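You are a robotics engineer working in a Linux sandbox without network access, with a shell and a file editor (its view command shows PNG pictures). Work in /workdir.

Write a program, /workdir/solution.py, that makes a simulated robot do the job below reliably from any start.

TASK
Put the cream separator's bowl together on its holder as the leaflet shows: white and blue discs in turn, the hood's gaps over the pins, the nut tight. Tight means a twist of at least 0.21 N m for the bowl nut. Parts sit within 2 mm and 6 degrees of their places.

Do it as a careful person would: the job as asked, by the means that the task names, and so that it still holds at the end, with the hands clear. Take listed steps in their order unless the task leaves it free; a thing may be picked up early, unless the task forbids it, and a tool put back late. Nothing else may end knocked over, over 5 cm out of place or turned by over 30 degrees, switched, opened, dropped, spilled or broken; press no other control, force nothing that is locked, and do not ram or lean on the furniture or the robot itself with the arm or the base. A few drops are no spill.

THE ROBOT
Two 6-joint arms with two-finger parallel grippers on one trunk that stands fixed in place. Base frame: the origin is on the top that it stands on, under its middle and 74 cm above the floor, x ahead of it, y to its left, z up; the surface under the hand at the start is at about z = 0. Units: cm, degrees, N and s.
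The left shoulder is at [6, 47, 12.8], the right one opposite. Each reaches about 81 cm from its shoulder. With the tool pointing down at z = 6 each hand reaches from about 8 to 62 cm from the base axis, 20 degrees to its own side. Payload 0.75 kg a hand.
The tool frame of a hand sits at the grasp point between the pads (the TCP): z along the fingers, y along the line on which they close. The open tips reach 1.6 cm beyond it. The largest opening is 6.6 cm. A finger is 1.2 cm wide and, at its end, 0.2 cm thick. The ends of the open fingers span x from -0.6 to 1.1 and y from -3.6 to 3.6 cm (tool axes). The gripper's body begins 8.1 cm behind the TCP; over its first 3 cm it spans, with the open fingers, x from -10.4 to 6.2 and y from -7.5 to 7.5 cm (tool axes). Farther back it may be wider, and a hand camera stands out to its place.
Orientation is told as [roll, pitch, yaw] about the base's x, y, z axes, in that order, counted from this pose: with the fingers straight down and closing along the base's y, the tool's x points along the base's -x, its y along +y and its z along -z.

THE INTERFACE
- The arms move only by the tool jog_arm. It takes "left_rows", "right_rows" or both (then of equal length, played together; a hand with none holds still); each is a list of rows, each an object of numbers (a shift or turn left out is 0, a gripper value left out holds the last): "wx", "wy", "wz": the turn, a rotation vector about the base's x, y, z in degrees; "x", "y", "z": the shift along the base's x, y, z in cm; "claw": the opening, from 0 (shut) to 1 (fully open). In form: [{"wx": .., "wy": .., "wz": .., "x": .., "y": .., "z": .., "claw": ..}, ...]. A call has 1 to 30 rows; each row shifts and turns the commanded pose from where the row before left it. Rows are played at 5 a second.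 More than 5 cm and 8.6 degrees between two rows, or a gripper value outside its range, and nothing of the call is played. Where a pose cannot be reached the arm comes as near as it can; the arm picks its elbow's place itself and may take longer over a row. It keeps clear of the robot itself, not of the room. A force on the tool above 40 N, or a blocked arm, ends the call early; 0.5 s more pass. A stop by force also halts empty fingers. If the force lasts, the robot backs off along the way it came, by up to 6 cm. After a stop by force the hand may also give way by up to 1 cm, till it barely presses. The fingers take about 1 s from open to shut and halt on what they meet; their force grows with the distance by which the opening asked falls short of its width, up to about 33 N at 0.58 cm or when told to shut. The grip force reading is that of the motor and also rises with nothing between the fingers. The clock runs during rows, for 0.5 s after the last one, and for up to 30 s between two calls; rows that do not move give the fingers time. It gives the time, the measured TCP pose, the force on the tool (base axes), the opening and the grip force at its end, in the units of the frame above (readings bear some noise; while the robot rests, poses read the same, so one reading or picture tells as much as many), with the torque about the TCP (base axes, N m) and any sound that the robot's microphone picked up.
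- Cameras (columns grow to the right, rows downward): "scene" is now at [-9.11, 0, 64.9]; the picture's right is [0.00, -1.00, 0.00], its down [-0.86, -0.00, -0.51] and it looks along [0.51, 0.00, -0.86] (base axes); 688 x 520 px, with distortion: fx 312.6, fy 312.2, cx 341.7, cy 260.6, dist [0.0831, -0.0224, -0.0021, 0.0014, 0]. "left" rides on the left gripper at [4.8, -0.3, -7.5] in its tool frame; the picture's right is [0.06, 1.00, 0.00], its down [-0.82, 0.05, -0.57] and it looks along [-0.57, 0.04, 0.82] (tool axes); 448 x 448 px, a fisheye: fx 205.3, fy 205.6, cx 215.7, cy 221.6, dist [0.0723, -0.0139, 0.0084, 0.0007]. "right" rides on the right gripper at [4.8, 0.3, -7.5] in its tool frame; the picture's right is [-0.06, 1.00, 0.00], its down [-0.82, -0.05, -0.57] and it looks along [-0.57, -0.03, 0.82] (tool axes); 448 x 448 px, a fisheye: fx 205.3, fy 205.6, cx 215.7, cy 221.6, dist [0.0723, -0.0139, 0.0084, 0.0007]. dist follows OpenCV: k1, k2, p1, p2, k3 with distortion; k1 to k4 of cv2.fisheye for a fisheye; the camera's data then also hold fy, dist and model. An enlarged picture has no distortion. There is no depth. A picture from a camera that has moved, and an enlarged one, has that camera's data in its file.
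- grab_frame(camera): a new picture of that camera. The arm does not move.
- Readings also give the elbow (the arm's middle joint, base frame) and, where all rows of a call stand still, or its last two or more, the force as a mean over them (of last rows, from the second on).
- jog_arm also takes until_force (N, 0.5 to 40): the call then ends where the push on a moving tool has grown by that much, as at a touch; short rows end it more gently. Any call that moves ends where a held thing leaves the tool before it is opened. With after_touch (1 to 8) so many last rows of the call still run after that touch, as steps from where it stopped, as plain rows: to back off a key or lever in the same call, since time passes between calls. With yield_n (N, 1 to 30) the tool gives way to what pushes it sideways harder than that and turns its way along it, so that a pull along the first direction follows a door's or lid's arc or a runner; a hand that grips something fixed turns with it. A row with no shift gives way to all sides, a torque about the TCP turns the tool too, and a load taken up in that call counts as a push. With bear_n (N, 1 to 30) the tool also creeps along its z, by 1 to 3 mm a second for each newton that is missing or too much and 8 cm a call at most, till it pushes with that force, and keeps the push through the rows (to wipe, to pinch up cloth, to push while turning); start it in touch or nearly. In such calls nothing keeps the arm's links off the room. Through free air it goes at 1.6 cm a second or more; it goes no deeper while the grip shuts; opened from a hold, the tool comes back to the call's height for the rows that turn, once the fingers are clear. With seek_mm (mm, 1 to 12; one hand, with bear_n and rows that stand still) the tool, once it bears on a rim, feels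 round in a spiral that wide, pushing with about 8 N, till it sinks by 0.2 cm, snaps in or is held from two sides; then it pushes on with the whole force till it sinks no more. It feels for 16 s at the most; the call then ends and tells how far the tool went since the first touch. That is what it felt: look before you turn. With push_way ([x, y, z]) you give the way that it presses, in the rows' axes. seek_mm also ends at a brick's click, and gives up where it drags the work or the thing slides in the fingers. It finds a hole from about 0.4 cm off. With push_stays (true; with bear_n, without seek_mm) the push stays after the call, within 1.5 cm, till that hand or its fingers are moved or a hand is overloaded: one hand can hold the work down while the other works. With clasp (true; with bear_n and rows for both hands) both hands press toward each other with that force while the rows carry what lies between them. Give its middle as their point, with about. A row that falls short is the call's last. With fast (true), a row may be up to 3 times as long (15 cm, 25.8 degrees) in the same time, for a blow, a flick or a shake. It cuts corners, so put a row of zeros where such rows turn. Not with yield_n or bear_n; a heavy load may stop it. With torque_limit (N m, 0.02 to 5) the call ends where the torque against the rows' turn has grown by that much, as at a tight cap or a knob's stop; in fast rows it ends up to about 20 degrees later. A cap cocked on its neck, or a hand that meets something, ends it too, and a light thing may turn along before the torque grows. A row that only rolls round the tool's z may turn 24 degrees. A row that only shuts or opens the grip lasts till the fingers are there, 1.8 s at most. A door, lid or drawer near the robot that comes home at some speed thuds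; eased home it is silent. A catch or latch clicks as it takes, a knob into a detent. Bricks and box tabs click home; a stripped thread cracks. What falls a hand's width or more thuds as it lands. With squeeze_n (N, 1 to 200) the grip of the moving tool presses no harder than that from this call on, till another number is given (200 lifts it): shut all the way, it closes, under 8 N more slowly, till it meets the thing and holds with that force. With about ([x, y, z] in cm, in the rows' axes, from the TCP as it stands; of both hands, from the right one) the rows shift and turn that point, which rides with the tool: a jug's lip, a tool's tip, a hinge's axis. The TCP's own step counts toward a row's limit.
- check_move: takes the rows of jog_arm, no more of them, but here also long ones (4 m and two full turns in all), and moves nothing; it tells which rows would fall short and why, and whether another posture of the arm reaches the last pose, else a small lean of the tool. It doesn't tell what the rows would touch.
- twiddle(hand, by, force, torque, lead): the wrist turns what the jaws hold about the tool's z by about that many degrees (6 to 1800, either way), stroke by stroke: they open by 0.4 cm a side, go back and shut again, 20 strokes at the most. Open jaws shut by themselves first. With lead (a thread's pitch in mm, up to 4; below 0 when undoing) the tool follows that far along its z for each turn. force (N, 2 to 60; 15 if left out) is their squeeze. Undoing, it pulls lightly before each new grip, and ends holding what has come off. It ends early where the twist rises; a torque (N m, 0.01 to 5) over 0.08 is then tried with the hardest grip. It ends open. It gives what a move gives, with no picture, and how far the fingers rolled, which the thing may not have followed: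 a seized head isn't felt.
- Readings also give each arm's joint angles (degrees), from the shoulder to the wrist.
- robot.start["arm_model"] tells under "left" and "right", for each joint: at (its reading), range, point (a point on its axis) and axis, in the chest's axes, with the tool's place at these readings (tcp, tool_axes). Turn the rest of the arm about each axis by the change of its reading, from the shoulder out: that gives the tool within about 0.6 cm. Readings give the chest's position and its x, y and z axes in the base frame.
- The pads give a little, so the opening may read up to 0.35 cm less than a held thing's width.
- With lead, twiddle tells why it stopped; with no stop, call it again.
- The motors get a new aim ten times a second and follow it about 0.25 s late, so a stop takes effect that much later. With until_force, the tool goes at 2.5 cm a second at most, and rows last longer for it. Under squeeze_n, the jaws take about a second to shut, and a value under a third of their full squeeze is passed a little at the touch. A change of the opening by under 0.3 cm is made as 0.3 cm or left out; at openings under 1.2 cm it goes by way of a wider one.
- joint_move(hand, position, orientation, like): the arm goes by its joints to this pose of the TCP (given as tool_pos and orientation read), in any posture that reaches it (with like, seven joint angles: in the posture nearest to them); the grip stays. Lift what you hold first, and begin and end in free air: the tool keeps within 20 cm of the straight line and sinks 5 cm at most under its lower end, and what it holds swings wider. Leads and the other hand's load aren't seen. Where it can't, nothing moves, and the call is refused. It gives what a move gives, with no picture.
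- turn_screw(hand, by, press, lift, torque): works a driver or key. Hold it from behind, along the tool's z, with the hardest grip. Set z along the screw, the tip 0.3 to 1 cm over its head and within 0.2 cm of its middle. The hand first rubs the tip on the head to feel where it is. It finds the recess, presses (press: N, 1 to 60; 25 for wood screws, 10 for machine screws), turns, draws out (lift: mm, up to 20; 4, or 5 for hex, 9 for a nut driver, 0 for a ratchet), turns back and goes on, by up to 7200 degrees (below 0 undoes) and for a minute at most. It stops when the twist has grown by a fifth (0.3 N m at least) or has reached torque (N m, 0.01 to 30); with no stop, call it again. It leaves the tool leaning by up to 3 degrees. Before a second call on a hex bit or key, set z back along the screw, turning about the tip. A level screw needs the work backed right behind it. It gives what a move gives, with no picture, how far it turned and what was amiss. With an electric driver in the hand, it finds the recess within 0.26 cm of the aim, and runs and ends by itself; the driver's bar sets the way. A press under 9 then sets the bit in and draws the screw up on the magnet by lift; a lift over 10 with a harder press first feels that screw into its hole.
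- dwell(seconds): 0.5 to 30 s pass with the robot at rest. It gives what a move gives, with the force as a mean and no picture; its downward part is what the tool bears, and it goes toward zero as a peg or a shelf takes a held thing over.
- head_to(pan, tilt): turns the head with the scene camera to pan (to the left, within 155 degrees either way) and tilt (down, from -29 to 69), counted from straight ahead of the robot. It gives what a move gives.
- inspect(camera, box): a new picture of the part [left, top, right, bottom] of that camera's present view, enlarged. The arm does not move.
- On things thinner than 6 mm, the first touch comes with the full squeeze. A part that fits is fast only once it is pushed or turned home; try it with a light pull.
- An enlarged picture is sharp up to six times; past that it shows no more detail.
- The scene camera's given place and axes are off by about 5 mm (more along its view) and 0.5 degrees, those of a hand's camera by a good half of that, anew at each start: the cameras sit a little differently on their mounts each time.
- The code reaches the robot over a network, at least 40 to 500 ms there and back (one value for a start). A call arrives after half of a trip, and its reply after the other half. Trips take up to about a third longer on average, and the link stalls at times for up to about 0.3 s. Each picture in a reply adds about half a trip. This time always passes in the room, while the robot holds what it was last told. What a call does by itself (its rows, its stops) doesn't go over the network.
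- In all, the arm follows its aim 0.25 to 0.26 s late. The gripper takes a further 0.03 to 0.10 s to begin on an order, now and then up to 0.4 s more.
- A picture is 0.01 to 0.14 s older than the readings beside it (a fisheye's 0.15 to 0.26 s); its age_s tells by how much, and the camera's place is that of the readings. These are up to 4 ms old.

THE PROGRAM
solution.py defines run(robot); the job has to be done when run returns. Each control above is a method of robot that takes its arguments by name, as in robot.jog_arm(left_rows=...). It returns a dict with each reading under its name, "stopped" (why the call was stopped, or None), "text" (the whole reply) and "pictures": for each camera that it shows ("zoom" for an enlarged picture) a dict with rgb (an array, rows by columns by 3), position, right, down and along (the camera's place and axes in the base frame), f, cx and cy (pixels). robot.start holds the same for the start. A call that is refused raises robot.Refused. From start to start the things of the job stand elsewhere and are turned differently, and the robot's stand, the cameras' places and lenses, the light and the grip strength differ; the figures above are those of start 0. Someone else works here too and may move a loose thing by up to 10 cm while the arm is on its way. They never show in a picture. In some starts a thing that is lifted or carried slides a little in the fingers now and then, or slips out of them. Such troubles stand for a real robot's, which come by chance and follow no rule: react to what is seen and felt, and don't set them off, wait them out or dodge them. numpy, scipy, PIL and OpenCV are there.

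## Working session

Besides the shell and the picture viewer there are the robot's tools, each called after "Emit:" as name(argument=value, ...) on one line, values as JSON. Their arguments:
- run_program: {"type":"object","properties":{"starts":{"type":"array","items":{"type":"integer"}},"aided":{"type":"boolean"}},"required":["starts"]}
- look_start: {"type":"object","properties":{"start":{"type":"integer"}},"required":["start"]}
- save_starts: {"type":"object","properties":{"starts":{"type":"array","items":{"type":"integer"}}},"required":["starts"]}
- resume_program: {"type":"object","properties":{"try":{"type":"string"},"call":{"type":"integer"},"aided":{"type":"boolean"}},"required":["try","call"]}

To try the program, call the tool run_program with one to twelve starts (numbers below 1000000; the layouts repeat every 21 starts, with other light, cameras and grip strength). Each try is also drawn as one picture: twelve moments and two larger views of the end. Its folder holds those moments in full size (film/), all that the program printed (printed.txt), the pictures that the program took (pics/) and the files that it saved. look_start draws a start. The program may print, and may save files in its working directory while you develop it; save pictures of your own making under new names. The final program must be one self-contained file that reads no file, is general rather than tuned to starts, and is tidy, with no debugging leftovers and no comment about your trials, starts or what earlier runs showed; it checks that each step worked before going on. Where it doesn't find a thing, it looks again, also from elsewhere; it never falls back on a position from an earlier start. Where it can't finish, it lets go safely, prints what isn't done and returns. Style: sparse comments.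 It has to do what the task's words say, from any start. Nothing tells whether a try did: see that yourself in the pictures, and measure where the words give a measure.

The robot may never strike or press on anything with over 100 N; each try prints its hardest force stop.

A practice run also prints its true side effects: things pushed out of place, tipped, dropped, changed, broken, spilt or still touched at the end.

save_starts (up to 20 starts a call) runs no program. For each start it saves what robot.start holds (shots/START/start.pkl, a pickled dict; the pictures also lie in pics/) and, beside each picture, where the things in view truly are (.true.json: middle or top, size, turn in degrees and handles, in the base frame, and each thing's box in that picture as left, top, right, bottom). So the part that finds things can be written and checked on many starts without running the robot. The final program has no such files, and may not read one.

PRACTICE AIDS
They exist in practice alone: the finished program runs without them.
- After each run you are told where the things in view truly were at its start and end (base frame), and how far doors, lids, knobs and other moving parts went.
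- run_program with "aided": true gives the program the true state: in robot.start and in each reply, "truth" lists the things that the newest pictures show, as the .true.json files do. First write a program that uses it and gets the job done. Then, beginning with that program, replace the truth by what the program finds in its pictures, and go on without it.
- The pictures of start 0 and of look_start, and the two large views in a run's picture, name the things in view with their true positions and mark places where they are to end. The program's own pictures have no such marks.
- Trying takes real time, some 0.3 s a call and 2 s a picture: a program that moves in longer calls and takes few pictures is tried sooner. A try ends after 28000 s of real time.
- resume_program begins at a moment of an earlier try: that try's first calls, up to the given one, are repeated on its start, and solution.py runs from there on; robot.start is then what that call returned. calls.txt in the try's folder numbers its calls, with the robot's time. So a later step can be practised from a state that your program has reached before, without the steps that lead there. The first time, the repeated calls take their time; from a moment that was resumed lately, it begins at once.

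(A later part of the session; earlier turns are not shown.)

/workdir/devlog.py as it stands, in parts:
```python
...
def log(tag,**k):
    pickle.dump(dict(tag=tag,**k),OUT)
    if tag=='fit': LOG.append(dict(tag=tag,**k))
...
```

View /workdir/pics/a.png

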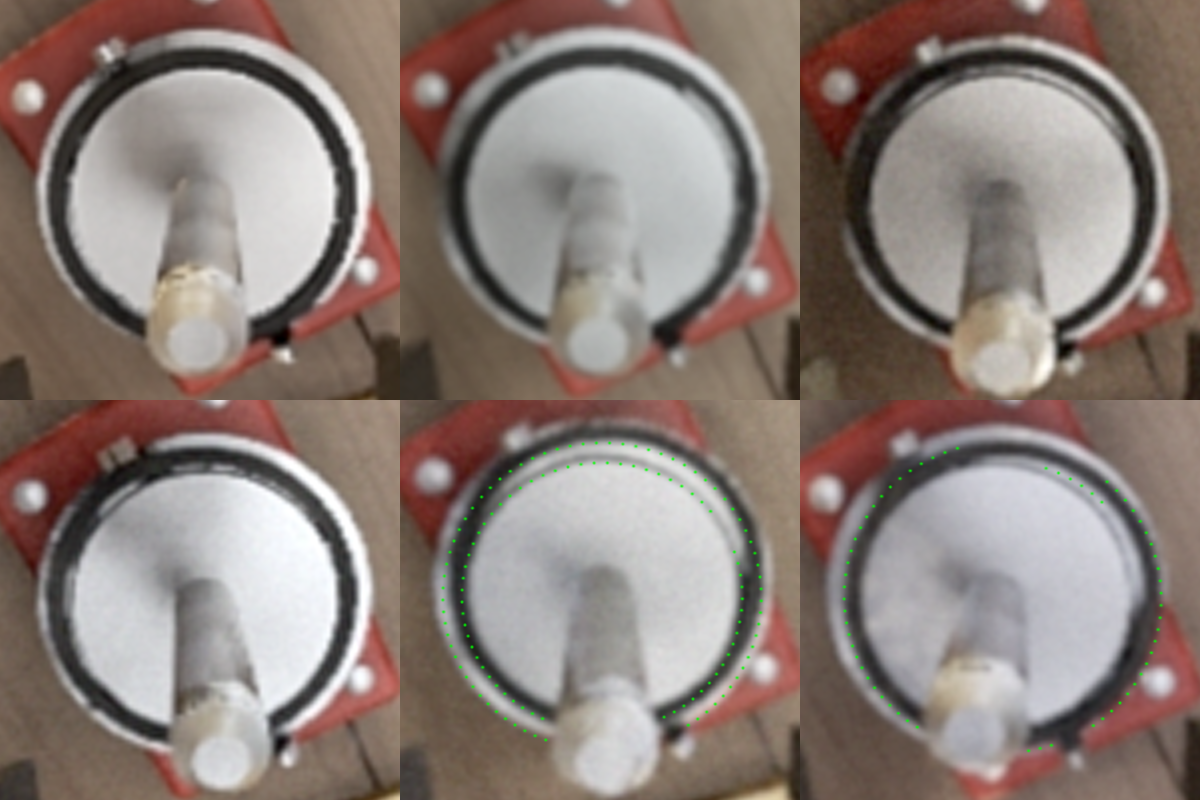

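```bash
cd /workdir && awk '$1>=19 && $1<=201' runs/016_start32/log.txt | cut -c1-235 | sed 's/; the commanded pose is now the measured one//; s/(the readings are from after the stop)//'
```

```text
19 54s calibrated left [ 0.19 -0.81  1.69  0.26 -3.51 -1.67] [('holder', 0.81, 235), ('board', 1.0, 67), ('board', 0.93, 248)] 89.9
20 54s CHECK left hand would fall short: row 21, 22 (row 21: the arm would meet the robot's body; short by 3.4 cm and 0.0 degrees; no clear posture reaches the last pose from here)
20 54s unreachable left -138 [ 65. 143.] [12.38 35.16  6.5 ]
21 54s CHECK left hand would fall short: row 20, 21 (row 20: the arm would meet the robot's body; short by 3.6 cm and 0.0 degrees; no clear posture reaches the last pose from here)
21 54s unreachable left -129 [ 64. 140.] [12.4  35.23  6.5 ]
22 54s CHECK left hand would fall short: row 21, 22 (row 21: the arm would meet the robot's body; short by 3.1 cm and 0.0 degrees; no clear posture reaches the last pose from here)
22 54s unreachable left -147 [ 66. 145.] [12.35 35.1   6.5 ]
23 54s CHECK left hand would fall short: row 19, 20 (row 19: the arm would meet the robot's body; short by 3.9 cm and 0.0 degrees; no clear posture reaches the last pose from here)
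23 54s unreachable left -122 [ 68. 151.] [12.68 35.3   6.49]
24 54s CHECK left hand would fall short: row 22, 23 (row 22: the arm would meet the robot's body; short by 2.7 cm and 0.0 degrees; no clear posture reaches the last pose from here)
24 54s unreachable left -156 [ 67. 148.] [12.31 35.04  6.49]
25 54s CHECK left hand would fall short: row 20, 21 (row 20: the arm would meet the robot's body; short by 3.6 cm and 0.0 degrees; no clear posture reaches the last pose from here)
25 54s unreachable left -131 [ 68. 152.] [12.66 35.18  6.5 ]
26 54s CHECK left hand would fall short: row 22, 23 (row 22: the arm would meet the robot's body; short by 2.7 cm and 0.0 degrees; no clear posture reaches the last pose from here; it does with the tool turned by [24.0, -17.0, -8.0] de
26 54s unreachable left -156 [ 72. 155.] [12.52 34.87  6.49]
27 54s grip base left twist -173 lean 35
31 66s sight 2.5 base s0.69 L0.64 [14.65 34.5  -0.24] y68 t22.2 true [12.3, 35.0, 5.2] err [ 0.5   0.28 -0.54] y-112 t22
32 66s grip base left twist -175 lean 35
35 71s sight 0.8 base s0.78 L0.73 [14.51 34.68 -0.16] y68 t22.3 true [12.3, 35.0, 5.2] err [ 0.36  0.45 -0.45] y-112 t22
38 75s claw 0.0 1.27 23.1
41 77s picked 1.27 ('base s0.63 L0.65 [14.47 34.62  3.74] y67 t23.9 true [12.2, 35.2, 9.1] err [ 0.34  0.36 -0.51] y-113 t23', array([3.3 , 0.08, 5.51]))
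42 80s TEXT ['stopped in row 5 (left hand): the held thing left the tool']
42 80s PRINT Setback: the left arm was stopped: stopped in row 5 (left hand): the held thing left the tool
46 83s claw 3.5 3.5 0.0
47 83s seat 0 base s0.00 L0.00 [-0.61 23.45  0.3 ] y-8 t27.7 true [11.8, 35.1, 5.2] err [ -9.95 -11.67  -0.2 ] y-120 t22 sup 0.25 lastL 0.09
47 83s PRINT Setback: the base is not in its seat
49 89s claw 3.5 3.5 0.1
50 89s grip base left twist 178 lean 35
53 91s sight 2.5 base s0.66 L0.70 [14.   34.32 -0.3 ] y60 t22.2 true [11.8, 35.1, 5.2] err [ 0.48  0.25 -0.59] y-120 t22
54 91s CHECK left hand would fall short: row 11, 12 (row 11: the arm would meet the robot's body; short by 3.9 cm and 0.0 degrees; no clear posture reaches the last pose from here)
54 91s unreachable left -149 [ 68. 160.] [12.47 35.26  5.85]
55 91s CHECK left hand would fall short: row 17, 18 (row 17: the arm would meet the robot's body; short by 4.4 cm and 0.0 degrees; no clear posture reaches the last pose from here)
55 91s unreachable left -123 [ 67. 159.] [12.56 35.58  5.81]
56 91s CHECK left hand would fall short: row 18, 19 (row 18: the arm would meet the robot's body; short by 4.5 cm and 0.0 degrees; no clear posture reaches the last pose from here)
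56 91s unreachable left -115 [ 67. 160.] [12.56 35.7   5.78]
57 91s CHECK left hand would fall short: row 9, 10 (row 9: the arm would meet the robot's body; short by 3.8 cm and 0.0 degrees; no clear posture reaches the last pose from here)
57 91s unreachable left -157 [ 64. 154.] [12.2  35.33  5.84]
58 91s CHECK left hand would fall short: row 7, 8 (row 7: the arm would meet the robot's body; short by 3.5 cm and 0.0 degrees; no clear posture reaches the last pose from here; it does with the tool turned by [21.0, -22.0, -3.0] degre
58 91s unreachable left -166 [ 65. 156.] [12.15 35.28  5.83]
59 91s grip base left twist 178 lean 25
63 98s sight 0.8 base s0.68 L0.70 [13.91 34.47 -0.26] y59 t22.1 true [11.8, 35.1, 5.2] err [ 0.41  0.4  -0.55] y-120 t22
65 101s claw 0.0 1.27 23.4
68 102s picked 1.27 ('base s0.66 L0.65 [13.93 34.29  3.72] y59 t24.4 true [11.7, 35.2, 9.1] err [ 0.44  0.35 -0.56] y-121 t24', array([2.55, 0.04, 5.85]))
72 116s watch#71 seen 96 sup 0.86 jump 0.2 [-0.08 -0.06  0.09] | held base s0.70 L0.67 [21.52 -9.94  3.75] y-89 t2.1 true [21.3, -10.0, 9.1] err [ 0.35 -0.07 -0.05] y91 t2
77 121s watch#77 seen 108 sup 0.77 jump 0.1 [-0.02 -0.09  0.09] | held base s0.74 L0.70 [ 21.92 -10.2    3.15] y-91 t0.3 true [21.6, -10.0, 8.5] err [ 0.31 -0.17 -0.05] y90 t1
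82 126s watch#82 seen 106 sup 0.79 jump 0.1 [ 0.02 -0.1   0.1 ] | held base s0.77 L0.72 [ 21.91 -10.05   3.19] y-90 t0.3 true [21.5, -9.9, 8.6] err [ 0.39 -0.16 -0.11] y90 t1
84 129s watch#84 seen 125 sup 0.68 jump 0.1 [ 0.04 -0.11  0.1 ] | held base s0.73 L0.71 [ 21.93 -10.2    1.36] y-90 t0.0 true [21.5, -10.0, 6.7] err [ 0.42 -0.2  -0.04] y90 t0
84 129s lowered to 1.00 (0, 0, 0): 1.36 [-1.0, -2.7, 4.2]
86 131s claw 3.5 3.48 0.0
88 134s watch#88 seen 102 sup 0.74 jump 0.1 [-0.08  0.02  0.08]
89 134s seat 1 base s0.00 L0.00 [ 21.85 -10.18   1.33] y-90 t0.3 true [21.5, -10.1, 6.7] err [ 0.34 -0.06 -0.07] y90 t0 sup 0.71 lastL 0.69
90 134s grip ring right twist -4 lean 0
94 149s sight 2.5 ring s0.92 L0.77 [ 19.53 -55.94   0.61] y-0 t1.8 true [18.9, -56.5, 1.5] err [ 0.62  0.56 -0.69] y-105 t0
95 149s grip ring right twist -7 lean 0
100 155s sight 0.8 ring s0.67 L0.70 [ 19.5  -55.97   0.73] y-0 t1.5 true [18.9, -56.5, 1.5] err [ 0.59  0.53 -0.57] y-105 t0
102 157s TEXT ['stops so far: 1, the hardest at 48 N', 'stopped in row 2 (right hand): the force on the tool passed its limit at 48 N ']
102 157s picked 4.4 None
102 157s PRINT Setback: the right arm was stopped: stopped in row 2 (right hand): the force on the tool passed its limit at 48 N 
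103 158s TEXT ['stops so far: 1, the hardest at 48 N']
104 158s TEXT ['stops so far: 1, the hardest at 48 N']
104 158s claw 4.4 4.4 0.0
105 160s TEXT ['stops so far: 1, the hardest at 48 N']
106 160s CHECK right hand would fall short: row 11, 12 (row 11: the arm would meet the robot's body; short by 1.3 cm and 0.0 degrees; no clear posture reaches the last pose from here; it does with the tool turned by [-9.0, 12.0, 0.0] d
106 160s unreachable right 24 [48. 26.] [ 19.46 -55.98   2.28]
107 160s CHECK right hand would fall short: row 12 (row 12: the arm would meet the robot's body; short by 0.4 cm and 0.0 degrees; no clear posture reaches the last pose from here; it does with the tool turned by [-6.0, 14.0, 0.0] degre
107 160s unreachable right -36 [48. 34.] [ 19.46 -55.98   2.28]
108 160s CHECK right hand would fall short: row 17, 18 (row 17: the arm would meet the robot's body; short by 3.5 cm and 0.0 degrees; no clear posture reaches the last pose from here; it does with the tool turned by [-12.0, 28.0, 1.0] 
108 160s unreachable right 54 [48. 56.] [ 19.46 -55.98   2.28]
109 160s CHECK right hand would fall short: row 17, 18 (row 17: the arm would meet the robot's body; short by 3.4 cm and 0.0 degrees; no clear posture reaches the last pose from here; it does with the tool turned by [3.0, 30.0, 0.0] de
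109 160s unreachable right -66 [48. 64.] [ 19.46 -55.98   2.28]
110 160s CHECK right hand would fall short: row 23, 24 (row 23: the arm would meet the robot's body; short by 3.0 cm and 0.0 degrees; no clear posture reaches the last pose from here; it does with the tool turned by [-2.0, 15.0, 1.0] d
110 160s unreachable right 84 [48. 86.] [ 19.46 -55.98   2.28]
111 160s CHECK right hand would fall short: row 23, 24 (row 23: the arm would meet the robot's body; short by 3.0 cm and 0.0 degrees; no clear posture reaches the last pose from here; it does with the tool turned by [9.0, 12.0, 0.0] de
111 160s unreachable right -96 [48. 94.] [ 19.46 -55.98   2.28]
112 160s grip ring right twist -6 lean 0
113 163s TEXT ['stops so far: 1, the hardest at 48 N']
114 163s sight 2.5 ring s0.87 L0.74 [ 19.72 -56.17   0.63] y-0 t1.9 true [19.1, -56.7, 1.5] err [ 0.62  0.53 -0.67] y-105 t0
115 163s CHECK right hand would fall short: row 12 (row 12: the arm would meet the robot's body; short by 0.4 cm and 0.0 degrees; no clear posture reaches the last pose from here; it does with the tool turned by [-9.0, 12.0, 0.0] degre
115 163s unreachable right 24 [47. 26.] [ 19.67 -56.17   2.18]
116 163s grip ring right twist -36 lean 0
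117 166s TEXT ['stops so far: 1, the hardest at 48 N']
118 166s sight 2.5 ring s0.70 L0.75 [ 19.64 -56.18   0.71] y0 t2.2 true [19.1, -56.7, 1.5] err [ 0.54  0.52 -0.59] y-105 t0
119 166s grip ring right twist -36 lean 0
120 168s TEXT ['stops so far: 1, the hardest at 48 N']
121 169s TEXT ['stops so far: 1, the hardest at 48 N']
122 171s TEXT ['stops so far: 1, the hardest at 48 N']
123 171s sight 0.8 ring s0.80 L0.77 [ 19.62 -56.18   0.79] y-0 t1.4 true [19.1, -56.7, 1.5] err [ 0.51  0.52 -0.51] y-105 t0
124 172s TEXT ['stops so far: 2, the hardest at 48 N', 'stopped in row 3 (right hand): the force on the tool passed its limit at 43 N ']
124 172s picked 4.42 None
124 172s PRINT Setback: the right arm was stopped: stopped in row 3 (right hand): the force on the tool passed its limit at 43 N 
125 173s TEXT ['stops so far: 2, the hardest at 48 N']
126 174s TEXT ['stops so far: 2, the hardest at 48 N']
126 174s claw 4.4 4.45 1.3
127 175s TEXT ['stops so far: 2, the hardest at 48 N']
128 175s CHECK right hand would fall short: row 18 (row 18: the arm would meet the robot's body; short by 0.4 cm and 0.0 degrees; no clear posture reaches the last pose from here; it does with the tool turned by [-9.0, 12.0, 1.0] degre
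128 175s unreachable right 24 [48. 27.] [ 19.59 -56.2    2.34]
129 175s CHECK right hand would fall short: row 23, 24 (row 23: the arm would meet the robot's body; short by 3.3 cm and 0.0 degrees; no clear posture reaches the last pose from here; it does with the tool turned by [-12.0, 28.0, 1.0] 
129 175s unreachable right 54 [48. 57.] [ 19.59 -56.2    2.34]
130 175s CHECK right hand would fall short: row 11, 12 (row 11: the arm would meet the robot's body; short by 3.4 cm and 0.0 degrees; no clear posture reaches the last pose from here; it does with the tool turned by [4.0, 30.0, 1.0] de
130 175s unreachable right -66 [48. 63.] [ 19.59 -56.2    2.34]
131 175s CHECK right hand would fall short: row 16, 17 (row 16: the arm would meet the robot's body; short by 2.6 cm and 0.0 degrees; no clear posture reaches the last pose from here; it does with the tool turned by [-2.0, 15.0, 1.0] d
131 175s unreachable right 84 [48. 87.] [ 19.59 -56.2    2.34]
132 175s CHECK right hand would fall short: row 17, 18 (row 17: the arm would meet the robot's body; short by 2.7 cm and 0.0 degrees; no clear posture reaches the last pose from here; it does with the tool turned by [9.0, 12.0, 0.0] de
132 175s unreachable right -96 [48. 93.] [ 19.59 -56.2    2.34]
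133 175s grip ring right twist -6 lean 0
134 179s TEXT ['stops so far: 2, the hardest at 48 N']
135 179s sight 2.5 ring s0.86 L0.73 [ 19.89 -56.29   0.62] y-0 t1.3 true [19.2, -56.9, 1.5] err [ 0.69  0.61 -0.68] y-104 t0
136 179s grip ring right twist 24 lean 0
137 182s TEXT ['stops so far: 2, the hardest at 48 N']
138 182s sight 2.5 ring s0.84 L0.77 [ 19.98 -56.23   0.59] y-0 t2.2 true [19.2, -56.9, 1.5] err [ 0.78  0.67 -0.71] y-104 t0
139 182s CHECK right hand would fall short: row 6 (row 6: the arm would meet the robot's body; short by 0.4 cm and 0.0 degrees; no clear posture reaches the last pose from here; it does with the tool turned by [-9.0, 12.0, 0.0] degrees
139 182s unreachable right 24 [46. 26.] [ 19.93 -56.22   2.14]
140 182s CHECK right hand would fall short: row 7, 8 (row 7: the arm would meet the robot's body; short by 2.1 cm and 0.0 degrees; no clear posture reaches the last pose from here; it does with the tool turned by [-1.0, 15.0, 0.0] degr
140 182s unreachable right 34 [46. 36.] [ 19.93 -56.22   2.14]
141 182s grip ring right twist -7 lean 0
142 185s TEXT ['stops so far: 2, the hardest at 48 N']
143 185s sight 2.5 ring s0.77 L0.73 [ 19.91 -56.33   0.6 ] y-0 t2.4 true [19.2, -56.9, 1.5] err [ 0.71  0.57 -0.7 ] y-104 t0
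144 185s grip ring right twist -6 lean 0
145 187s TEXT ['stops so far: 2, the hardest at 48 N']
146 188s TEXT ['stops so far: 2, the hardest at 48 N']
147 189s TEXT ['stops so far: 2, the hardest at 48 N']
148 191s TEXT ['stops so far: 2, the hardest at 48 N']
149 193s TEXT ['stops so far: 3, the hardest at 48 N', 'stopped in row 6 (right hand): the force on the tool passed its limit at 40 N ']
149 193s picked 4.38 None
149 193s PRINT Setback: the right arm was stopped: stopped in row 6 (right hand): the force on the tool passed its limit at 40 N 
150 194s TEXT ['stops so far: 3, the hardest at 48 N']
151 194s TEXT ['stops so far: 3, the hardest at 48 N']
151 194s claw 4.4 4.4 0.1
152 196s TEXT ['stops so far: 3, the hardest at 48 N']
153 196s grip ring right twist 24 lean 0
154 199s TEXT ['stops so far: 3, the hardest at 48 N']
155 199s sight 2.5 ring s0.86 L0.77 [ 19.99 -56.3    0.58] y-0 t2.5 true [19.3, -56.9, 1.5] err [ 0.69  0.6  -0.72] y-104 t0
156 199s grip ring right twist 24 lean 0
157 201s TEXT ['stops so far: 3, the hardest at 48 N']
158 202s TEXT ['stops so far: 3, the hardest at 48 N']
159 203s TEXT ['stops so far: 3, the hardest at 48 N']
160 205s TEXT ['stops so far: 3, the hardest at 48 N']
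161 205s sight 0.8 ring s0.62 L0.73 [ 19.88 -56.26   0.77] y-0 t1.6 true [19.3, -56.9, 1.5] err [ 0.58  0.64 -0.53] y-104 t0
162 206s TEXT ['stops so far: 3, the hardest at 48 N']
163 208s TEXT ['stops so far: 3, the hardest at 48 N']
164 213s TEXT ['stops so far: 3, the hardest at 48 N']
164 213s claw 6.0 5.1 0.2
165 215s TEXT ['stops so far: 3, the hardest at 48 N']
166 215s picked 5.1 ('ring s0.68 L0.83 [ 20.05 -56.33   4.85] y-0 t0.5 true [19.4, -56.9, 5.6] err [ 0.65  0.57 -0.55] y-105 t0', array([ 0.01, -0.04,  1.45]))
167 222s TEXT ['stops so far: 3, the hardest at 48 N']
168 226s TEXT ['stops so far: 3, the hardest at 48 N']
169 226s watch#169 seen 282 sup 0.65 jump 0.1 [ 0.02 -0.02 -0.09] | held ring s0.68 L0.93 [ 21.76 -10.21  13.38] y76 t0.7 true [21.4, -10.2, 13.9] err [ 0.35 -0.02 -0.32] y-28 t0
170 228s TEXT ['stops so far: 3, the hardest at 48 N']
171 228s watch#171 seen 293 sup 0.65 jump 0.0 [ 0.    0.03 -0.07] | held ring s0.71 L0.93 [21.89 -9.96 12.73] y76 t0.4 true [21.5, -10.0, 13.3] err [ 0.39  0.04 -0.37] y-29 t1
172 231s TEXT ['stops so far: 3, the hardest at 48 N']
173 231s watch#173 seen 406 sup 0.63 jump 0.1 [0.   0.08 0.04] | held ring s0.72 L0.90 [ 21.86 -10.2    4.78] y76 t0.3 true [21.5, -10.2, 5.1] err [ 0.36  0.   -0.12] y-29 t1
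173 231s lowered to 4.70 0: 4.78 [1.4, -0.1, 2.9]
174 231s watch#174 seen 405 sup 0.60 jump 0.1 [0.01 0.07 0.02] | held ring s0.72 L0.90 [ 21.87 -10.2    4.74] y76 t0.4 true [21.5, -10.2, 5.1] err [ 0.37  0.   -0.16] y-29 t1
175 233s TEXT ['stops so far: 3, the hardest at 48 N']
176 234s TEXT ['stops so far: 3, the hardest at 48 N']
177 235s TEXT ['stops so far: 3, the hardest at 48 N']
178 236s TEXT ['stops so far: 3, the hardest at 48 N']
179 236s watch#179 seen 409 sup 0.60 jump 0.3 [0.09 0.27 0.17] | held ring s0.72 L0.89 [ 21.78 -10.02   4.66] y76 t0.7 true [21.3, -10.2, 4.9] err [ 0.47  0.18 -0.04] y-29 t1
180 238s TEXT ['stops so far: 3, the hardest at 48 N']
181 239s TEXT ['stops so far: 3, the hardest at 48 N']
182 240s TEXT ['stops so far: 3, the hardest at 48 N']
183 241s TEXT ['stops so far: 3, the hardest at 48 N']
184 241s watch#184 seen 406 sup 0.61 jump 0.1 [0.01 0.09 0.01] | held ring s0.73 L0.85 [ 21.69 -10.31   4.53] y76 t0.8 true [21.3, -10.3, 4.9] err [ 0.39 -0.01 -0.17] y-29 t1
185 243s TEXT ['stops so far: 3, the hardest at 48 N']
186 244s TEXT ['stops so far: 3, the hardest at 48 N']
187 245s TEXT ['stops so far: 3, the hardest at 48 N']
188 246s TEXT ['stops so far: 3, the hardest at 48 N']
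189 246s watch#189 seen 412 sup 0.60 jump 0.1 [-0.    0.07  0.03] | held ring s0.71 L0.85 [ 21.93 -10.01   4.73] y76 t1.0 true [21.6, -10.0, 5.1] err [ 0.33 -0.01 -0.17] y-29 t1
190 248s TEXT ['stops so far: 3, the hardest at 48 N']
191 249s TEXT ['stops so far: 3, the hardest at 48 N']
192 250s TEXT ['stops so far: 3, the hardest at 48 N']
193 251s TEXT ['stops so far: 3, the hardest at 48 N']
194 251s watch#194 seen 409 sup 0.63 jump 0.2 [0.02 0.05 0.04] | held ring s0.78 L0.89 [ 21.79 -10.04   4.75] y76 t0.2 true [21.4, -10.0, 5.1] err [ 0.39 -0.04 -0.15] y-29 t1
195 254s TEXT ['stops so far: 3, the hardest at 48 N']
196 254s watch#196 seen 415 sup 0.62 jump 0.3 [-0.03  0.05  0.03] | held ring s0.57 L0.77 [ 21.71 -10.15   3.62] y76 t1.1 true [21.4, -10.2, 4.0] err [ 0.31  0.05 -0.18] y-29 t1
196 254s lowered to 3.55 (0, 0, 0): 3.62 [-0.5, 0.3, 7.8]
197 255s TEXT ['stops so far: 3, the hardest at 48 N']
198 256s TEXT ['stops so far: 3, the hardest at 48 N']
198 256s claw 4.4 4.38 0.1
199 258s TEXT ['stops so far: 3, the hardest at 48 N']
200 258s watch#200 seen 290 sup 0.67 jump 0.1 [-0.02 -0.02  0.07]
201 258s seat 1 ring s0.00 L0.00 [ 22.   -11.06  11.71] y76 t15.8 true [21.3, -10.2, 3.6] err [ 0.66 -0.82  8.3 ] y-29 t3 sup 0.35 lastL 0.02
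201 258s PRINT Setback: the ring is not in its seat
```

```bash
cd /workdir && cat > sh.sh <<'E'
#!/bin/sh
awk -v a=$2 -v b=$3 '$1>=a && $1<=b' /workdir/runs/$1/log.txt | grep -v "TEXT \['stops so far[^']*'\]$" | sed 's/; the commanded pose is now the measured one//; s/(the readings are from after the stop)//; s/  */ /g' | cut -c1-${4:-215}
E
chmod +x sh.sh; ./sh.sh 016_start31 28 50; echo; ./sh.sh 016_start37 19 125
```

```text
30 70s sight 2.5 base s0.79 L0.68 [17.26 55.96 -0.39] y67 t0.6 true [17.4, 55.6, 5.3] err [-0.14 0.31 -0.39] y-113 t0
31 70s grip base left twist -19 lean 5
35 77s sight 0.8 base s0.78 L0.69 [17.19 55.77 -0.41] y67 t0.6 true [17.4, 55.6, 5.3] err [-0.18 0.13 -0.41] y-113 t0
37 80s claw 0.0 1.26 23.8
40 82s picked 1.26 ('base s0.43 L0.43 [16.9 55.29 3.85] y84 t6.4 true [16.6, 54.8, 7.0] err [-0.2 0.17 2.11] y-116 t29', array([-0.1 , 0.29, 5.36]))
41 85s TEXT ['stopped in row 3 (left hand): the held thing left the tool']
41 85s PRINT Setback: the left arm was stopped: stopped in row 3 (left hand): the held thing left the tool
45 90s claw 3.5 3.5 0.0
46 90s seat 0 base s0.00 L0.00 [11.96 52.27 0.29] y60 t13.1 true [18.2, 56.4, 5.3] err [-6.47 -5.31 0.15] y-93 t0 sup 0.21 lastL 0.11
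46 90s PRINT Setback: the base is not in its seat
48 95s claw 3.5 3.5 0.1
49 95s grip base left twist 31 lean 15

20 57s calibrated left [-1.69 -2.24 3.66 6.44 -4.35 -0.05] [('holder', 0.81, 235), ('board', 1.0, 23), ('board', 0.84, 206)] 90.0
21 57s grip base left twist -57 lean 15
25 66s sight 2.5 base s0.73 L0.65 [30.9 35.98 -0.95] y65 t0.8 true [31.2, 36.3, 5.3] err [-0.34 -0.38 -0.95] y-116 t0
26 66s grip base left twist -56 lean 15
29 73s sight 0.8 base s0.63 L0.67 [30.57 36.01 -0.76] y65 t1.2 true [31.2, 36.3, 5.3] err [-0.64 -0.4 -0.76] y-116 t0
32 77s claw 0.0 1.27 26.8
35 79s picked 1.25 ('base s0.42 L0.44 [30.33 36.16 1.29] y60 t1.2 true [30.9, 36.3, 6.6] err [-0.6 -0.04 -0.01] y-123 t1', array([ 2.18, -0.01, 7.97]))
39 90s watch#38 seen 63 sup 0.89 jump 0.1 [-0.2 0.33 0.11] | held base s0.39 L0.45 [ 21.6 -10.03 2.74] y87 t1.6 true [21.3, -9.8, 8.1] err [ 0.16 -0.17 -0.06] y-94 t3
44 97s watch#44 seen 71 sup 0.72 jump 0.1 [-0.27 0.5 0.11] | held base s0.57 L0.55 [ 21.65 -10.26 3.01] y87 t1.8 true [21.6, -9.9, 8.4] err [ 0.17 -0.25 -0.09] y-91 t5
49 104s watch#49 seen 67 sup 0.64 jump 0.1 [-0.51 0.82 -0.01] | held base s0.56 L0.53 [21.58 -9.91 3.49] y90 t0.8 true [21.4, -9.6, 8.9] err [ 0.23 -0.24 -0.11] y-87 t4
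54 110s watch#54 seen 108 sup 0.48 jump 0.3 [-0.67 1.02 0.16] | held base s0.57 L0.55 [21.24 -8.27 0.17] y90 t8.7 true [21.8, -10.7, 8.3] err [-0.28 1.68 -2.9 ] y-89 t4
59 118s watch#59 seen 103 sup 0.84 jump 0.3 [-0.28 0.61 -0.06] | held base s0.62 L0.55 [ 23.09 -12.38 3.78] y89 t8.8 true [22.3, -11.5, 9.0] err [ 0.3 -0.23 0.02] y-91 t8
63 126s PRINT Setback: the base does not come over the bowl's middle
67 135s PRINT Setback: the left arm fell short of its aim
70 139s TEXT ['left hand out of reach, approached as far as the arm can: row 9 (row 9: joint 5 at its end (1 is at the shoulder); short by 0.4 cm and 2.0 degrees)']
71 140s TEXT ['left hand out of reach, approached as far as the arm can: row 3 (row 3: joint 5 at its end (1 is at the shoulder); short by 0.4 cm and 0.0 degrees)']
71 140s PRINT Setback: the left arm fell short of its aim
81 160s claw 3.5 3.46 0.0
83 161s seat 0 base s0.00 L0.00 [34.02 21.96 0.45] y1 t28.7 true [30.4, 35.8, 5.3] err [ 1.1 -13.53 -0.2 ] y-114 t0 sup 0.26 lastL 0.20
83 161s PRINT Setback: the base is not in its seat
85 165s claw 3.5 3.46 0.1
86 165s grip base left twist -66 lean 15
89 170s sight 2.5 base s0.66 L0.66 [30.07 35.5 -0.86] y67 t0.8 true [30.4, 35.8, 5.3] err [-0.36 -0.37 -0.87] y-114 t0
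90 170s grip base left twist -64 lean 15
96 179s sight 0.8 base s0.63 L0.62 [29.74 35.65 -0.69] y66 t2.5 true [30.4, 35.8, 5.3] err [-0.68 -0.38 -0.7 ] y-114 t0
100 186s claw 0.0 1.27 27.0
103 187s picked 1.27 ('base s0.53 L0.59 [28.3 35.8 3.33] y66 t3.5 true [29.1, 36.1, 9.5] err [-0.48 -0.31 -0.88] y-114 t4', array([ 1.72, -0.01, 6.46]))
107 197s watch#106 seen 74 sup 0.72 jump 0.1 [-0.05 0.05 0.09] | held base s0.60 L0.56 [ 20.05 -10.55 3.47] y91 t0.6 true [19.6, -10.1, 8.8] err [ 0.42 -0.4 -0.03] y-89 t1
112 204s watch#112 seen 79 sup 0.66 jump 0.0 [-0.05 -0.02 0.12] | held base s0.57 L0.61 [21.73 -9.6 2.84] y91 t3.9 true [21.5, -9.4, 8.2] err [ 0.36 -0.53 -0.07] y-89 t4
117 210s watch#117 seen 76 sup 0.68 jump 0.1 [-0.01 -0.12 0.13] | held base s0.59 L0.61 [ 21.81 -10.11 3.19] y91 t0.4 true [21.4, -9.6, 8.6] err [ 0.42 -0.54 -0.11] y-89 t0
122 216s watch#122 seen 81 sup 0.69 jump 0.1 [ 0.01 -0.1 0.11] | held base s0.60 L0.62 [ 21.89 -10.72 3.19] y88 t0.9 true [21.5, -10.1, 8.6] err [ 0.39 -0.54 -0.11] y-90 t1
```

```bash
cd /workdir && wc -l src/*.py && cat src/a_geom.py src/b_parts.py
```

```text
  196 src/a_geom.py
  105 src/b_parts.py
  357 src/c_view.py
  269 src/d_arm.py
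  197 src/e_room.py
  499 src/f_job.py
 1623 total
"""Puts the cream separator's bowl together on its holder, guided by the cameras."""
import itertools

import cv2
import numpy as np
from scipy.spatial import ConvexHull
from scipy.spatial.transform import Rotation

inv, norm, rad, deg = np.linalg.inv, np.linalg.norm, np.radians, np.degrees
UP = np.array([0.0, 0.0, 1.0])


# ---------------------------------------------------------------- geometry

def rot(vector):
    return cv2.Rodrigues(np.array(vector, float))[0]


def rotvec(R):
    return Rotation.from_matrix(R).as_rotvec()


def frame(R=np.eye(3), p=(0, 0, 0)):
    T = np.eye(4)
    T[:3, :3], T[:3, 3] = R, p
    return T


def upright(p, yaw=0.0):
    return frame(rot(UP * yaw), p)


def apply(T, X):
    return X @ T[:3, :3].T + T[:3, 3]


def unit(v):
    return v / np.maximum(norm(v, axis=-1, keepdims=True), 1e-12)


def nudged(T, step):
    """T turned about its own origin by step[:3] and shifted by step[3:]."""
    return frame(rot(step[:3]) @ T[:3, :3], T[:3, 3] + step[3:])


def gap(A, B):
    """The step that takes B to A."""
    return np.r_[rotvec(A[:3, :3] @ B[:3, :3].T), A[:3, 3] - B[:3, 3]]


def swing(a, b):
    """The shortest turn from direction a to direction b."""
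    axis = np.cross(a, b)
    return rot(unit(axis) * np.arctan2(norm(axis), a @ b))


def yaw_of(T):
    level = swing(T[:3, 2], UP) @ T[:3, 0]
    return np.arctan2(level[1], level[0])


def tilt_of(T):
    return deg(np.arccos(np.clip(T[2, 2], -1, 1)))


def wrap(angle, period=2 * np.pi):
    return (angle + period / 2) % period - period / 2


def spread(tilt, yaw, level, height):
    """Standard deviations of a pose, from degrees and centimetres."""
    return np.array([rad(tilt), rad(tilt), rad(yaw), level, level, height])


# ------------------------------------------------------------------ shapes

class Lathe:
    """A solid of revolution, given by (radius, height) pairs from the bottom up."""

    def __init__(self, profile, at=(0, 0, 0)):
        self.at = np.array(at, float)
        bands = [(*a, *b) for a, b in zip(profile, profile[1:]) if b[1] > a[1]]
        self.r0, self.z0, self.r1, self.z1 = np.array(bands, float).T
        self.middle = self.at + UP * (self.z0[0] + self.z1[-1]) / 2
        self.reach = np.hypot(max(r for r, _ in profile), (self.z1[-1] - self.z0[0]) / 2)

    def blocks(self, X, eye, grow):
        X, d = (X - self.at)[:, None], (eye - X)[:, None]
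        dz = np.where(abs(d[..., 2]) < 1e-6, 1e-6, d[..., 2])
        ta, tb = (self.z0 - X[..., 2]) / dz, (self.z1 - X[..., 2]) / dz
        lo, hi = np.maximum(np.minimum(ta, tb), 1e-4), np.minimum(np.maximum(ta, tb), 1)
        slope = (self.r1 - self.r0) / (self.z1 - self.z0)
        r, dr = self.r0 + grow + slope * (X[..., 2] - self.z0), slope * dz
        a = (d[..., :2] ** 2).sum(-1) - dr ** 2
        b = (X[..., :2] * d[..., :2]).sum(-1) - r * dr
        c = (X[..., :2] ** 2).sum(-1) - r ** 2
        nearest = np.clip(-b / np.where(a > 1e-9, a, 1e-9), lo, hi)
        inside = np.min([(a * t + 2 * b) * t + c for t in (lo, hi, nearest)], axis=0) < 0
        return (inside & (hi > lo)).any(1)


class Hull:
    """The convex solid around some points."""

    def __init__(self, points):
        points = np.array(points, float)
        self.planes = np.unique(ConvexHull(points).equations.round(6), axis=0)
        self.middle = (points.min(0) + points.max(0)) / 2
        self.reach = norm(points - self.middle, axis=1).max()

    def blocks(self, X, eye, grow):
        height = X @ self.planes[:, :3].T + self.planes[:, 3] - grow
        rate = (eye - X) @ self.planes[:, :3].T
        t = -height / np.where(abs(rate) < 1e-9, 1e-9, rate)
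        enter = np.where(rate <= -1e-9, t, 0).max(1)
        leave = np.where(rate > -1e-9, t, 1).min(1)
        return np.maximum(enter, 0) < np.minimum(leave, 1)


def blocked(solids, X, eye, grow):
    out = np.zeros(len(X), bool)
    way = unit(X - eye)
    for solid in solids:
        to = solid.middle - eye
        near = np.flatnonzero((to @ to - (way @ to) ** 2 < (solid.reach + 0.5) ** 2) & ~out)
        if len(near):
            out[near] = solid.blocks(X[near], eye, grow)
    return out


def rectangle(x, y, z):
    return [(x, y, z), (-x, y, z), (-x, -y, z), (x, -y, z)]


def loop(corners):
    return list(zip(corners, corners[1:] + corners[:1]))


class Shape:
    """Solids, and the circles, flanks and lines on them that show as edges.

    A circle is (radius, height, wall, x, y); wall is the height of a thin band
    below it, negative where the band faces inward.
    """

    def __init__(self, solids, circles=(), flanks=(), lines=()):
        self.solids = list(solids)
        self.circles = [np.r_[c, 0, 0, 0][:5] for c in circles]
        self.flanks = list(flanks)
        self.lines = [np.array(line, float) for line in lines]

    def edges(self, eye, f, pitch=3.0):
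        """Points on the edges that show from eye, some pixels apart, and their directions."""
        lines = list(self.lines)
        for (r0, z0), (r1, z1) in self.flanks:
            c = (r0 + (r1 - r0) / (z1 - z0) * (eye[2] - z0)) / max(norm(eye[:2]), 1e-6)
            if abs(c) < 0.97:
                for a in np.arctan2(eye[1], eye[0]) + np.array([1, -1]) * np.arccos(c):
                    u = np.array([np.cos(a), np.sin(a), 0])
                    lines.append(np.array([u * r0 + UP * z0, u * r1 + UP * z1]))
        X, D, E = [], [], []
        for k, (r, z, wall, x, y) in enumerate(self.circles):
            n = int(np.clip(2 * np.pi * r * f / norm(eye - (x, y, z)) / pitch, 8, 90))
            a = np.arange(n) * 2 * np.pi / n
            out = np.c_[np.cos(a), np.sin(a), np.zeros(n)]
            top = r * out + (x, y, z)
            band = wall * f * (out * (eye - top)).sum(1) / ((eye - top) ** 2).sum(1)
            wide = band > 2.5
            top[(band > 0) & ~wide, 2] -= abs(wall) / 2
            X += [top, top[wide] - UP * abs(wall)]
            D.append(np.cross(UP, np.r_[out, out[wide]]))
            E.append(np.full(n + wide.sum(), k))
        for k, (a, b) in enumerate(lines, len(self.circles)):
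            angle = np.arccos(min(unit(a - eye) @ unit(b - eye), 1))
            n = int(np.clip(angle * f / pitch, 1, 50))
            X.append(a + (np.arange(n)[:, None] + 0.75) / (n + 0.5) * (b - a))
            D.append(np.tile(unit(b - a), (n, 1)))
            E.append(np.full(n, k))
        X, D, E = np.vstack(X), np.vstack(D), np.concatenate(E)
        seen = ~blocked(self.solids, X, eye, -0.02)
        return X[seen], D[seen], E[seen]


class Body:
    """A shape at a pose that is known to within sigma; a held one's pose is in the tool's frame."""

    def __init__(self, shape, T, sigma=np.zeros(6), kind=None, held=False):
        self.shape, self.T, self.sigma, self.kind, self.held = shape, T, sigma, kind, held
        self.support, self.seen = 0.0, 0

    def copy(self):
        return Body(self.shape, self.T.copy(), self.sigma, self.kind, self.held)

    @property
    def p(self):
        return self.T[:3, 3]


# The parts, each with its origin in the middle of its foot (cm).

def turned(profile, circles, flanks, solids=(), lines=()):
    sides = [(profile[k], profile[k + 1]) for k in flanks]
    return Shape([Lathe(profile), *solids], circles, sides, lines)


def both_ends(points):
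    return [np.array(points, float) * (s, s, 1) for s in (1, -1)]


PIN = [(r, y, z) for r in (3.7, 4.11) for y, z in
       ((0.3, 1.2), (0.3, 2.64), (0.06, 3), (-0.06, 3), (-0.3, 2.64), (-0.3, 1.2))]
PIN_EDGES = ((0, 1), (1, 2), (3, 4), (4, 5), (6, 7), (7, 8), (9, 10), (10, 11), (1, 7), (2, 8), (3, 9), (4, 10), (6, 11))
PIN_LINES = [line for a, b in PIN_EDGES for line in both_ends([PIN[a], PIN[b]])]
GAP_LINES = [line for y in (0.45, -0.45) for line in both_ends([(3.55, y, 0.5), (3.98, y, 0.5)])]
HEXAGON = [(1.732 * np.cos(a), 1.732 * np.sin(a)) for a in rad(np.arange(30, 390, 60))]

BASE = turned([(3.8, 1.2), (3.8, 1.8), (3.06, 1.8), (2.96, 2.1), (0.7, 2.1), (0.7, 10), (0.39, 10.6)],
              [(3.8, 1.8, 0.6), (3, 2.1, 0.3), (0.7, 2.1), (0.39, 10.6)], [4, 5],
              [Hull(p) for p in both_ends(PIN)], PIN_LINES)
RING = Shape([], [(3.55, 0.4, 0.4), (3.15, 0.4, -0.4)])
CONE = turned([(2.75, 0), (2.75, 0.07), (1.35, 1.7), (1.05, 1.7), (1.05, 5.2), (0.92, 5.7)],
              [(2.75, 0.07, 0.07), (1.35, 1.7), (0.75, 5.7)], [1, 3])
DISC = turned([(3, 0), (3, 0.25), (1.45, 2)], [(3, 0.25, 0.25), (1.1, 2)], [1])
TOP_DISC = turned([(3, 0), (3, 0.25), (1.4, 2), (1.4, 3.4)], [(3, 0.25, 0.25), (1.4, 3.4), (1.1, 3.4)], [1, 2])
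HOOD = turned([(4.02, 0), (4.02, 0.5), (3.56, 0.5), (3.56, 3.77), (1.83, 5.77), (1.83, 7.2)],
              [(4.02, 0.5), (3.56, 0.5), (3.56, 3.77), (1.83, 5.77), (1.82, 7.2), (0.75, 7.2)], [2, 3, 4],
              lines=GAP_LINES)
NUT = Shape([Hull([(x, y, z) for x, y in HEXAGON for z in (0, 1.3)])], [(0.72, 1.3)],
            lines=[line for z in (0, 1.3) for line in loop([(x, y, z) for x, y in HEXAGON])])
HOLDER = Shape([Hull(rectangle(5.12, 3.52, 0) + rectangle(5.12, 3.52, 1.03)),
                Hull(rectangle(2.43, 1.82, 1) + rectangle(2.43, 1.82, 2.5))],
               [(0.36, 1.22, 0, x, y) for x, y, _ in rectangle(4.12, 2.52, 0)],
               lines=loop(rectangle(5.12, 3.52, 1.03)) + loop(rectangle(2.43, 1.82, 2.5))
               + loop(rectangle(1.52, 0.92, 2.5)))
MACHINE = turned([(8.7, 0), (8.7, 1.2), (6.3, 2.7), (5.2, 12), (7.15, 12), (7.15, 18.7), (3, 18.7), (3, 25),
                  (9.45, 25), (11.55, 33.3)], [(8.7, 1.2, 1.2), (7.15, 18.7), (9.45, 25), (11.55, 33.3), (10.85, 33.3)], [8])
SPOUTS = np.array([[(7, 0, 14), (13.8, 0, 11.5)], [(5.44, 4.41, 17.5), (10.72, 8.68, 15)]])
LEAFLET = Shape([], lines=loop([(21, 0, 0.5), (-21, 0, 0.5), (-21, 14.1, 26.5), (21, 14.1, 26.5)]))


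def pegs(side):
    """Where the pegs stand on the board left (1) or right (-1) of the holder."""
    return np.array([(x, y, 2) for x in (-9.2, 0, 9.2) for y in (-4.6, 4.6) if (x, y) != (-side * 9.2, 4.6)])


def board(side):
    """A drying board with all its discs."""
    solids = [Hull(rectangle(13.79, 8.98, 0) + rectangle(13.79, 8.98, 0.97))]
    solids += [Lathe([(3, 0), (3, 0.25), (1.4, 2), (1.4, 3.4)], p) for p in pegs(side)]
    return Shape(solids, [(3, 2.25, 0.25, x, y) for x, y, _ in pegs(side)], lines=loop(rectangle(13.79, 8.98, 0.97)))


def fingers(opening):
    """The two fingers in the tool's frame."""
    wedge = [(1.0, -0.1, 1.65), (-0.3, -0.1, 1.65), (1.0, 0.3, 1.65), (-2.7, 0.5, -5.3),
             (1.9, 0.5, -3.6), (2.05, 2.9, -3.6), (-2.7, 3, -5.3)]
    knuckle = [(x, y, z) for x in (-2.5, 2.5) for y in (0.55, 3.5) for z in (-3.6, -8)]
    tip = [[(0.75, 0, 1.6), (-0.22, 0, 1.6)], [(-0.22, 0, 1.6), (-2.32, 0.57, -4.07)],
           [(0.75, 0.2, 1.6), (1.49, 1.75, -2.07)]]

    def pair(points):
        return [(np.array(points) + (0, opening / 2, 0)) * (1, s, 1) for s in (1, -1)]
    return (Shape([Hull(p) for p in pair(wedge) + pair(knuckle)]),
            Shape([], lines=[line for ends in tip for line in pair(ends)]))


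def rings(profile, count=12):
    a = np.arange(count) * 2 * np.pi / count
    return np.vstack([np.c_[r * np.cos(a), r * np.sin(a), np.full(count, z)] for r, z in profile])


class Kind:
    """What a thing looks like: its edges, its colour and where that shows, its bulk and its symmetry."""

    def __init__(self, name, shape, colour, skin, bulk, period=0):
        self.name, self.shape, self.colour, self.period = name, shape, colour, rad(period)
        self.skin, self.bulk, self.profile = rings(skin), rings(bulk), bulk
        self.middle = self.skin.mean(0)
        self.radius, self.height = np.max(bulk, axis=0)


HOLDER_KIND = Kind("holder", HOLDER, "red", [(3, 1.03), (1.7, 2.5)], [(5.1, 0), (2.4, 2.5)], 180)
MACHINE_KIND = Kind("separator", MACHINE, "red", [(7.5, 2), (6, 6)], [(8.7, 0)])
KINDS = {kind.name: kind for kind in (
    Kind("base", BASE, "steel", [(3.4, 1.8), (2, 2.1), (0.7, 4)], [(1.1, 0), (3.9, 1.2), (4.1, 3), (0.7, 3.1), (0.7, 7), (0.4, 10.6)], 180),
    Kind("ring", RING, "black", [(3.35, 0.4)], [(3.55, 0), (3.55, 0.4)]),
    Kind("cone", CONE, "brass", [(2, 0.95), (1.05, 3)], [(2.75, 0), (1.3, 1.7), (1, 5.7)]),
    Kind("white disc", DISC, "white", [(2.2, 1.15)], [(3, 0), (1.45, 2)]),
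    Kind("blue disc", DISC, "blue", [(2.2, 1.15)], [(3, 0), (1.45, 2)]),
    Kind("top disc", TOP_DISC, "red", [(2.2, 1.15), (1.4, 2.7)], [(3, 0), (1.4, 2), (1.4, 3.4)]),
    Kind("hood", HOOD, "steel", [(3.56, 2), (2.7, 4.8), (1.3, 7.2)], [(4, 0), (3.56, 3.8), (1.83, 5.8), (1.83, 7.2)], 180),
    Kind("nut", NUT, "brass", [(1.15, 1.3)], [(1.7, 0), (1.7, 1.3)], 60))}


def hand_balls(opening):
    """Balls that fill the hand, as centres in the tool's frame and radii."""
    finger = [(0.25, 0.1, 1.2, 0.5), (0.2, 0.4, 0, 0.9), (0, 0.8, -1.5, 1.4), (-0.2, 1.3, -3.4, 2.1), (0, 1.5, -6, 2.5)]
    return np.array([(x, s * (opening / 2 + y), z, r) for x, y, z, r in finger for s in (1, -1)]
                    + [(x, y, -9.7, 2.2) for x in (-1.5, 1.5) for y in (-5.5, -2, 2, 5.5)]
                    + [(4.8, 0, -8.8, 2.3), (4.5, 0, -12.5, 2.5), (-5, 0, -10.6, 2.8), (-8, 0, -10.6, 2.6),
                       (0, 0, -14, 4), (0, 0, -20, 4.5)])
```

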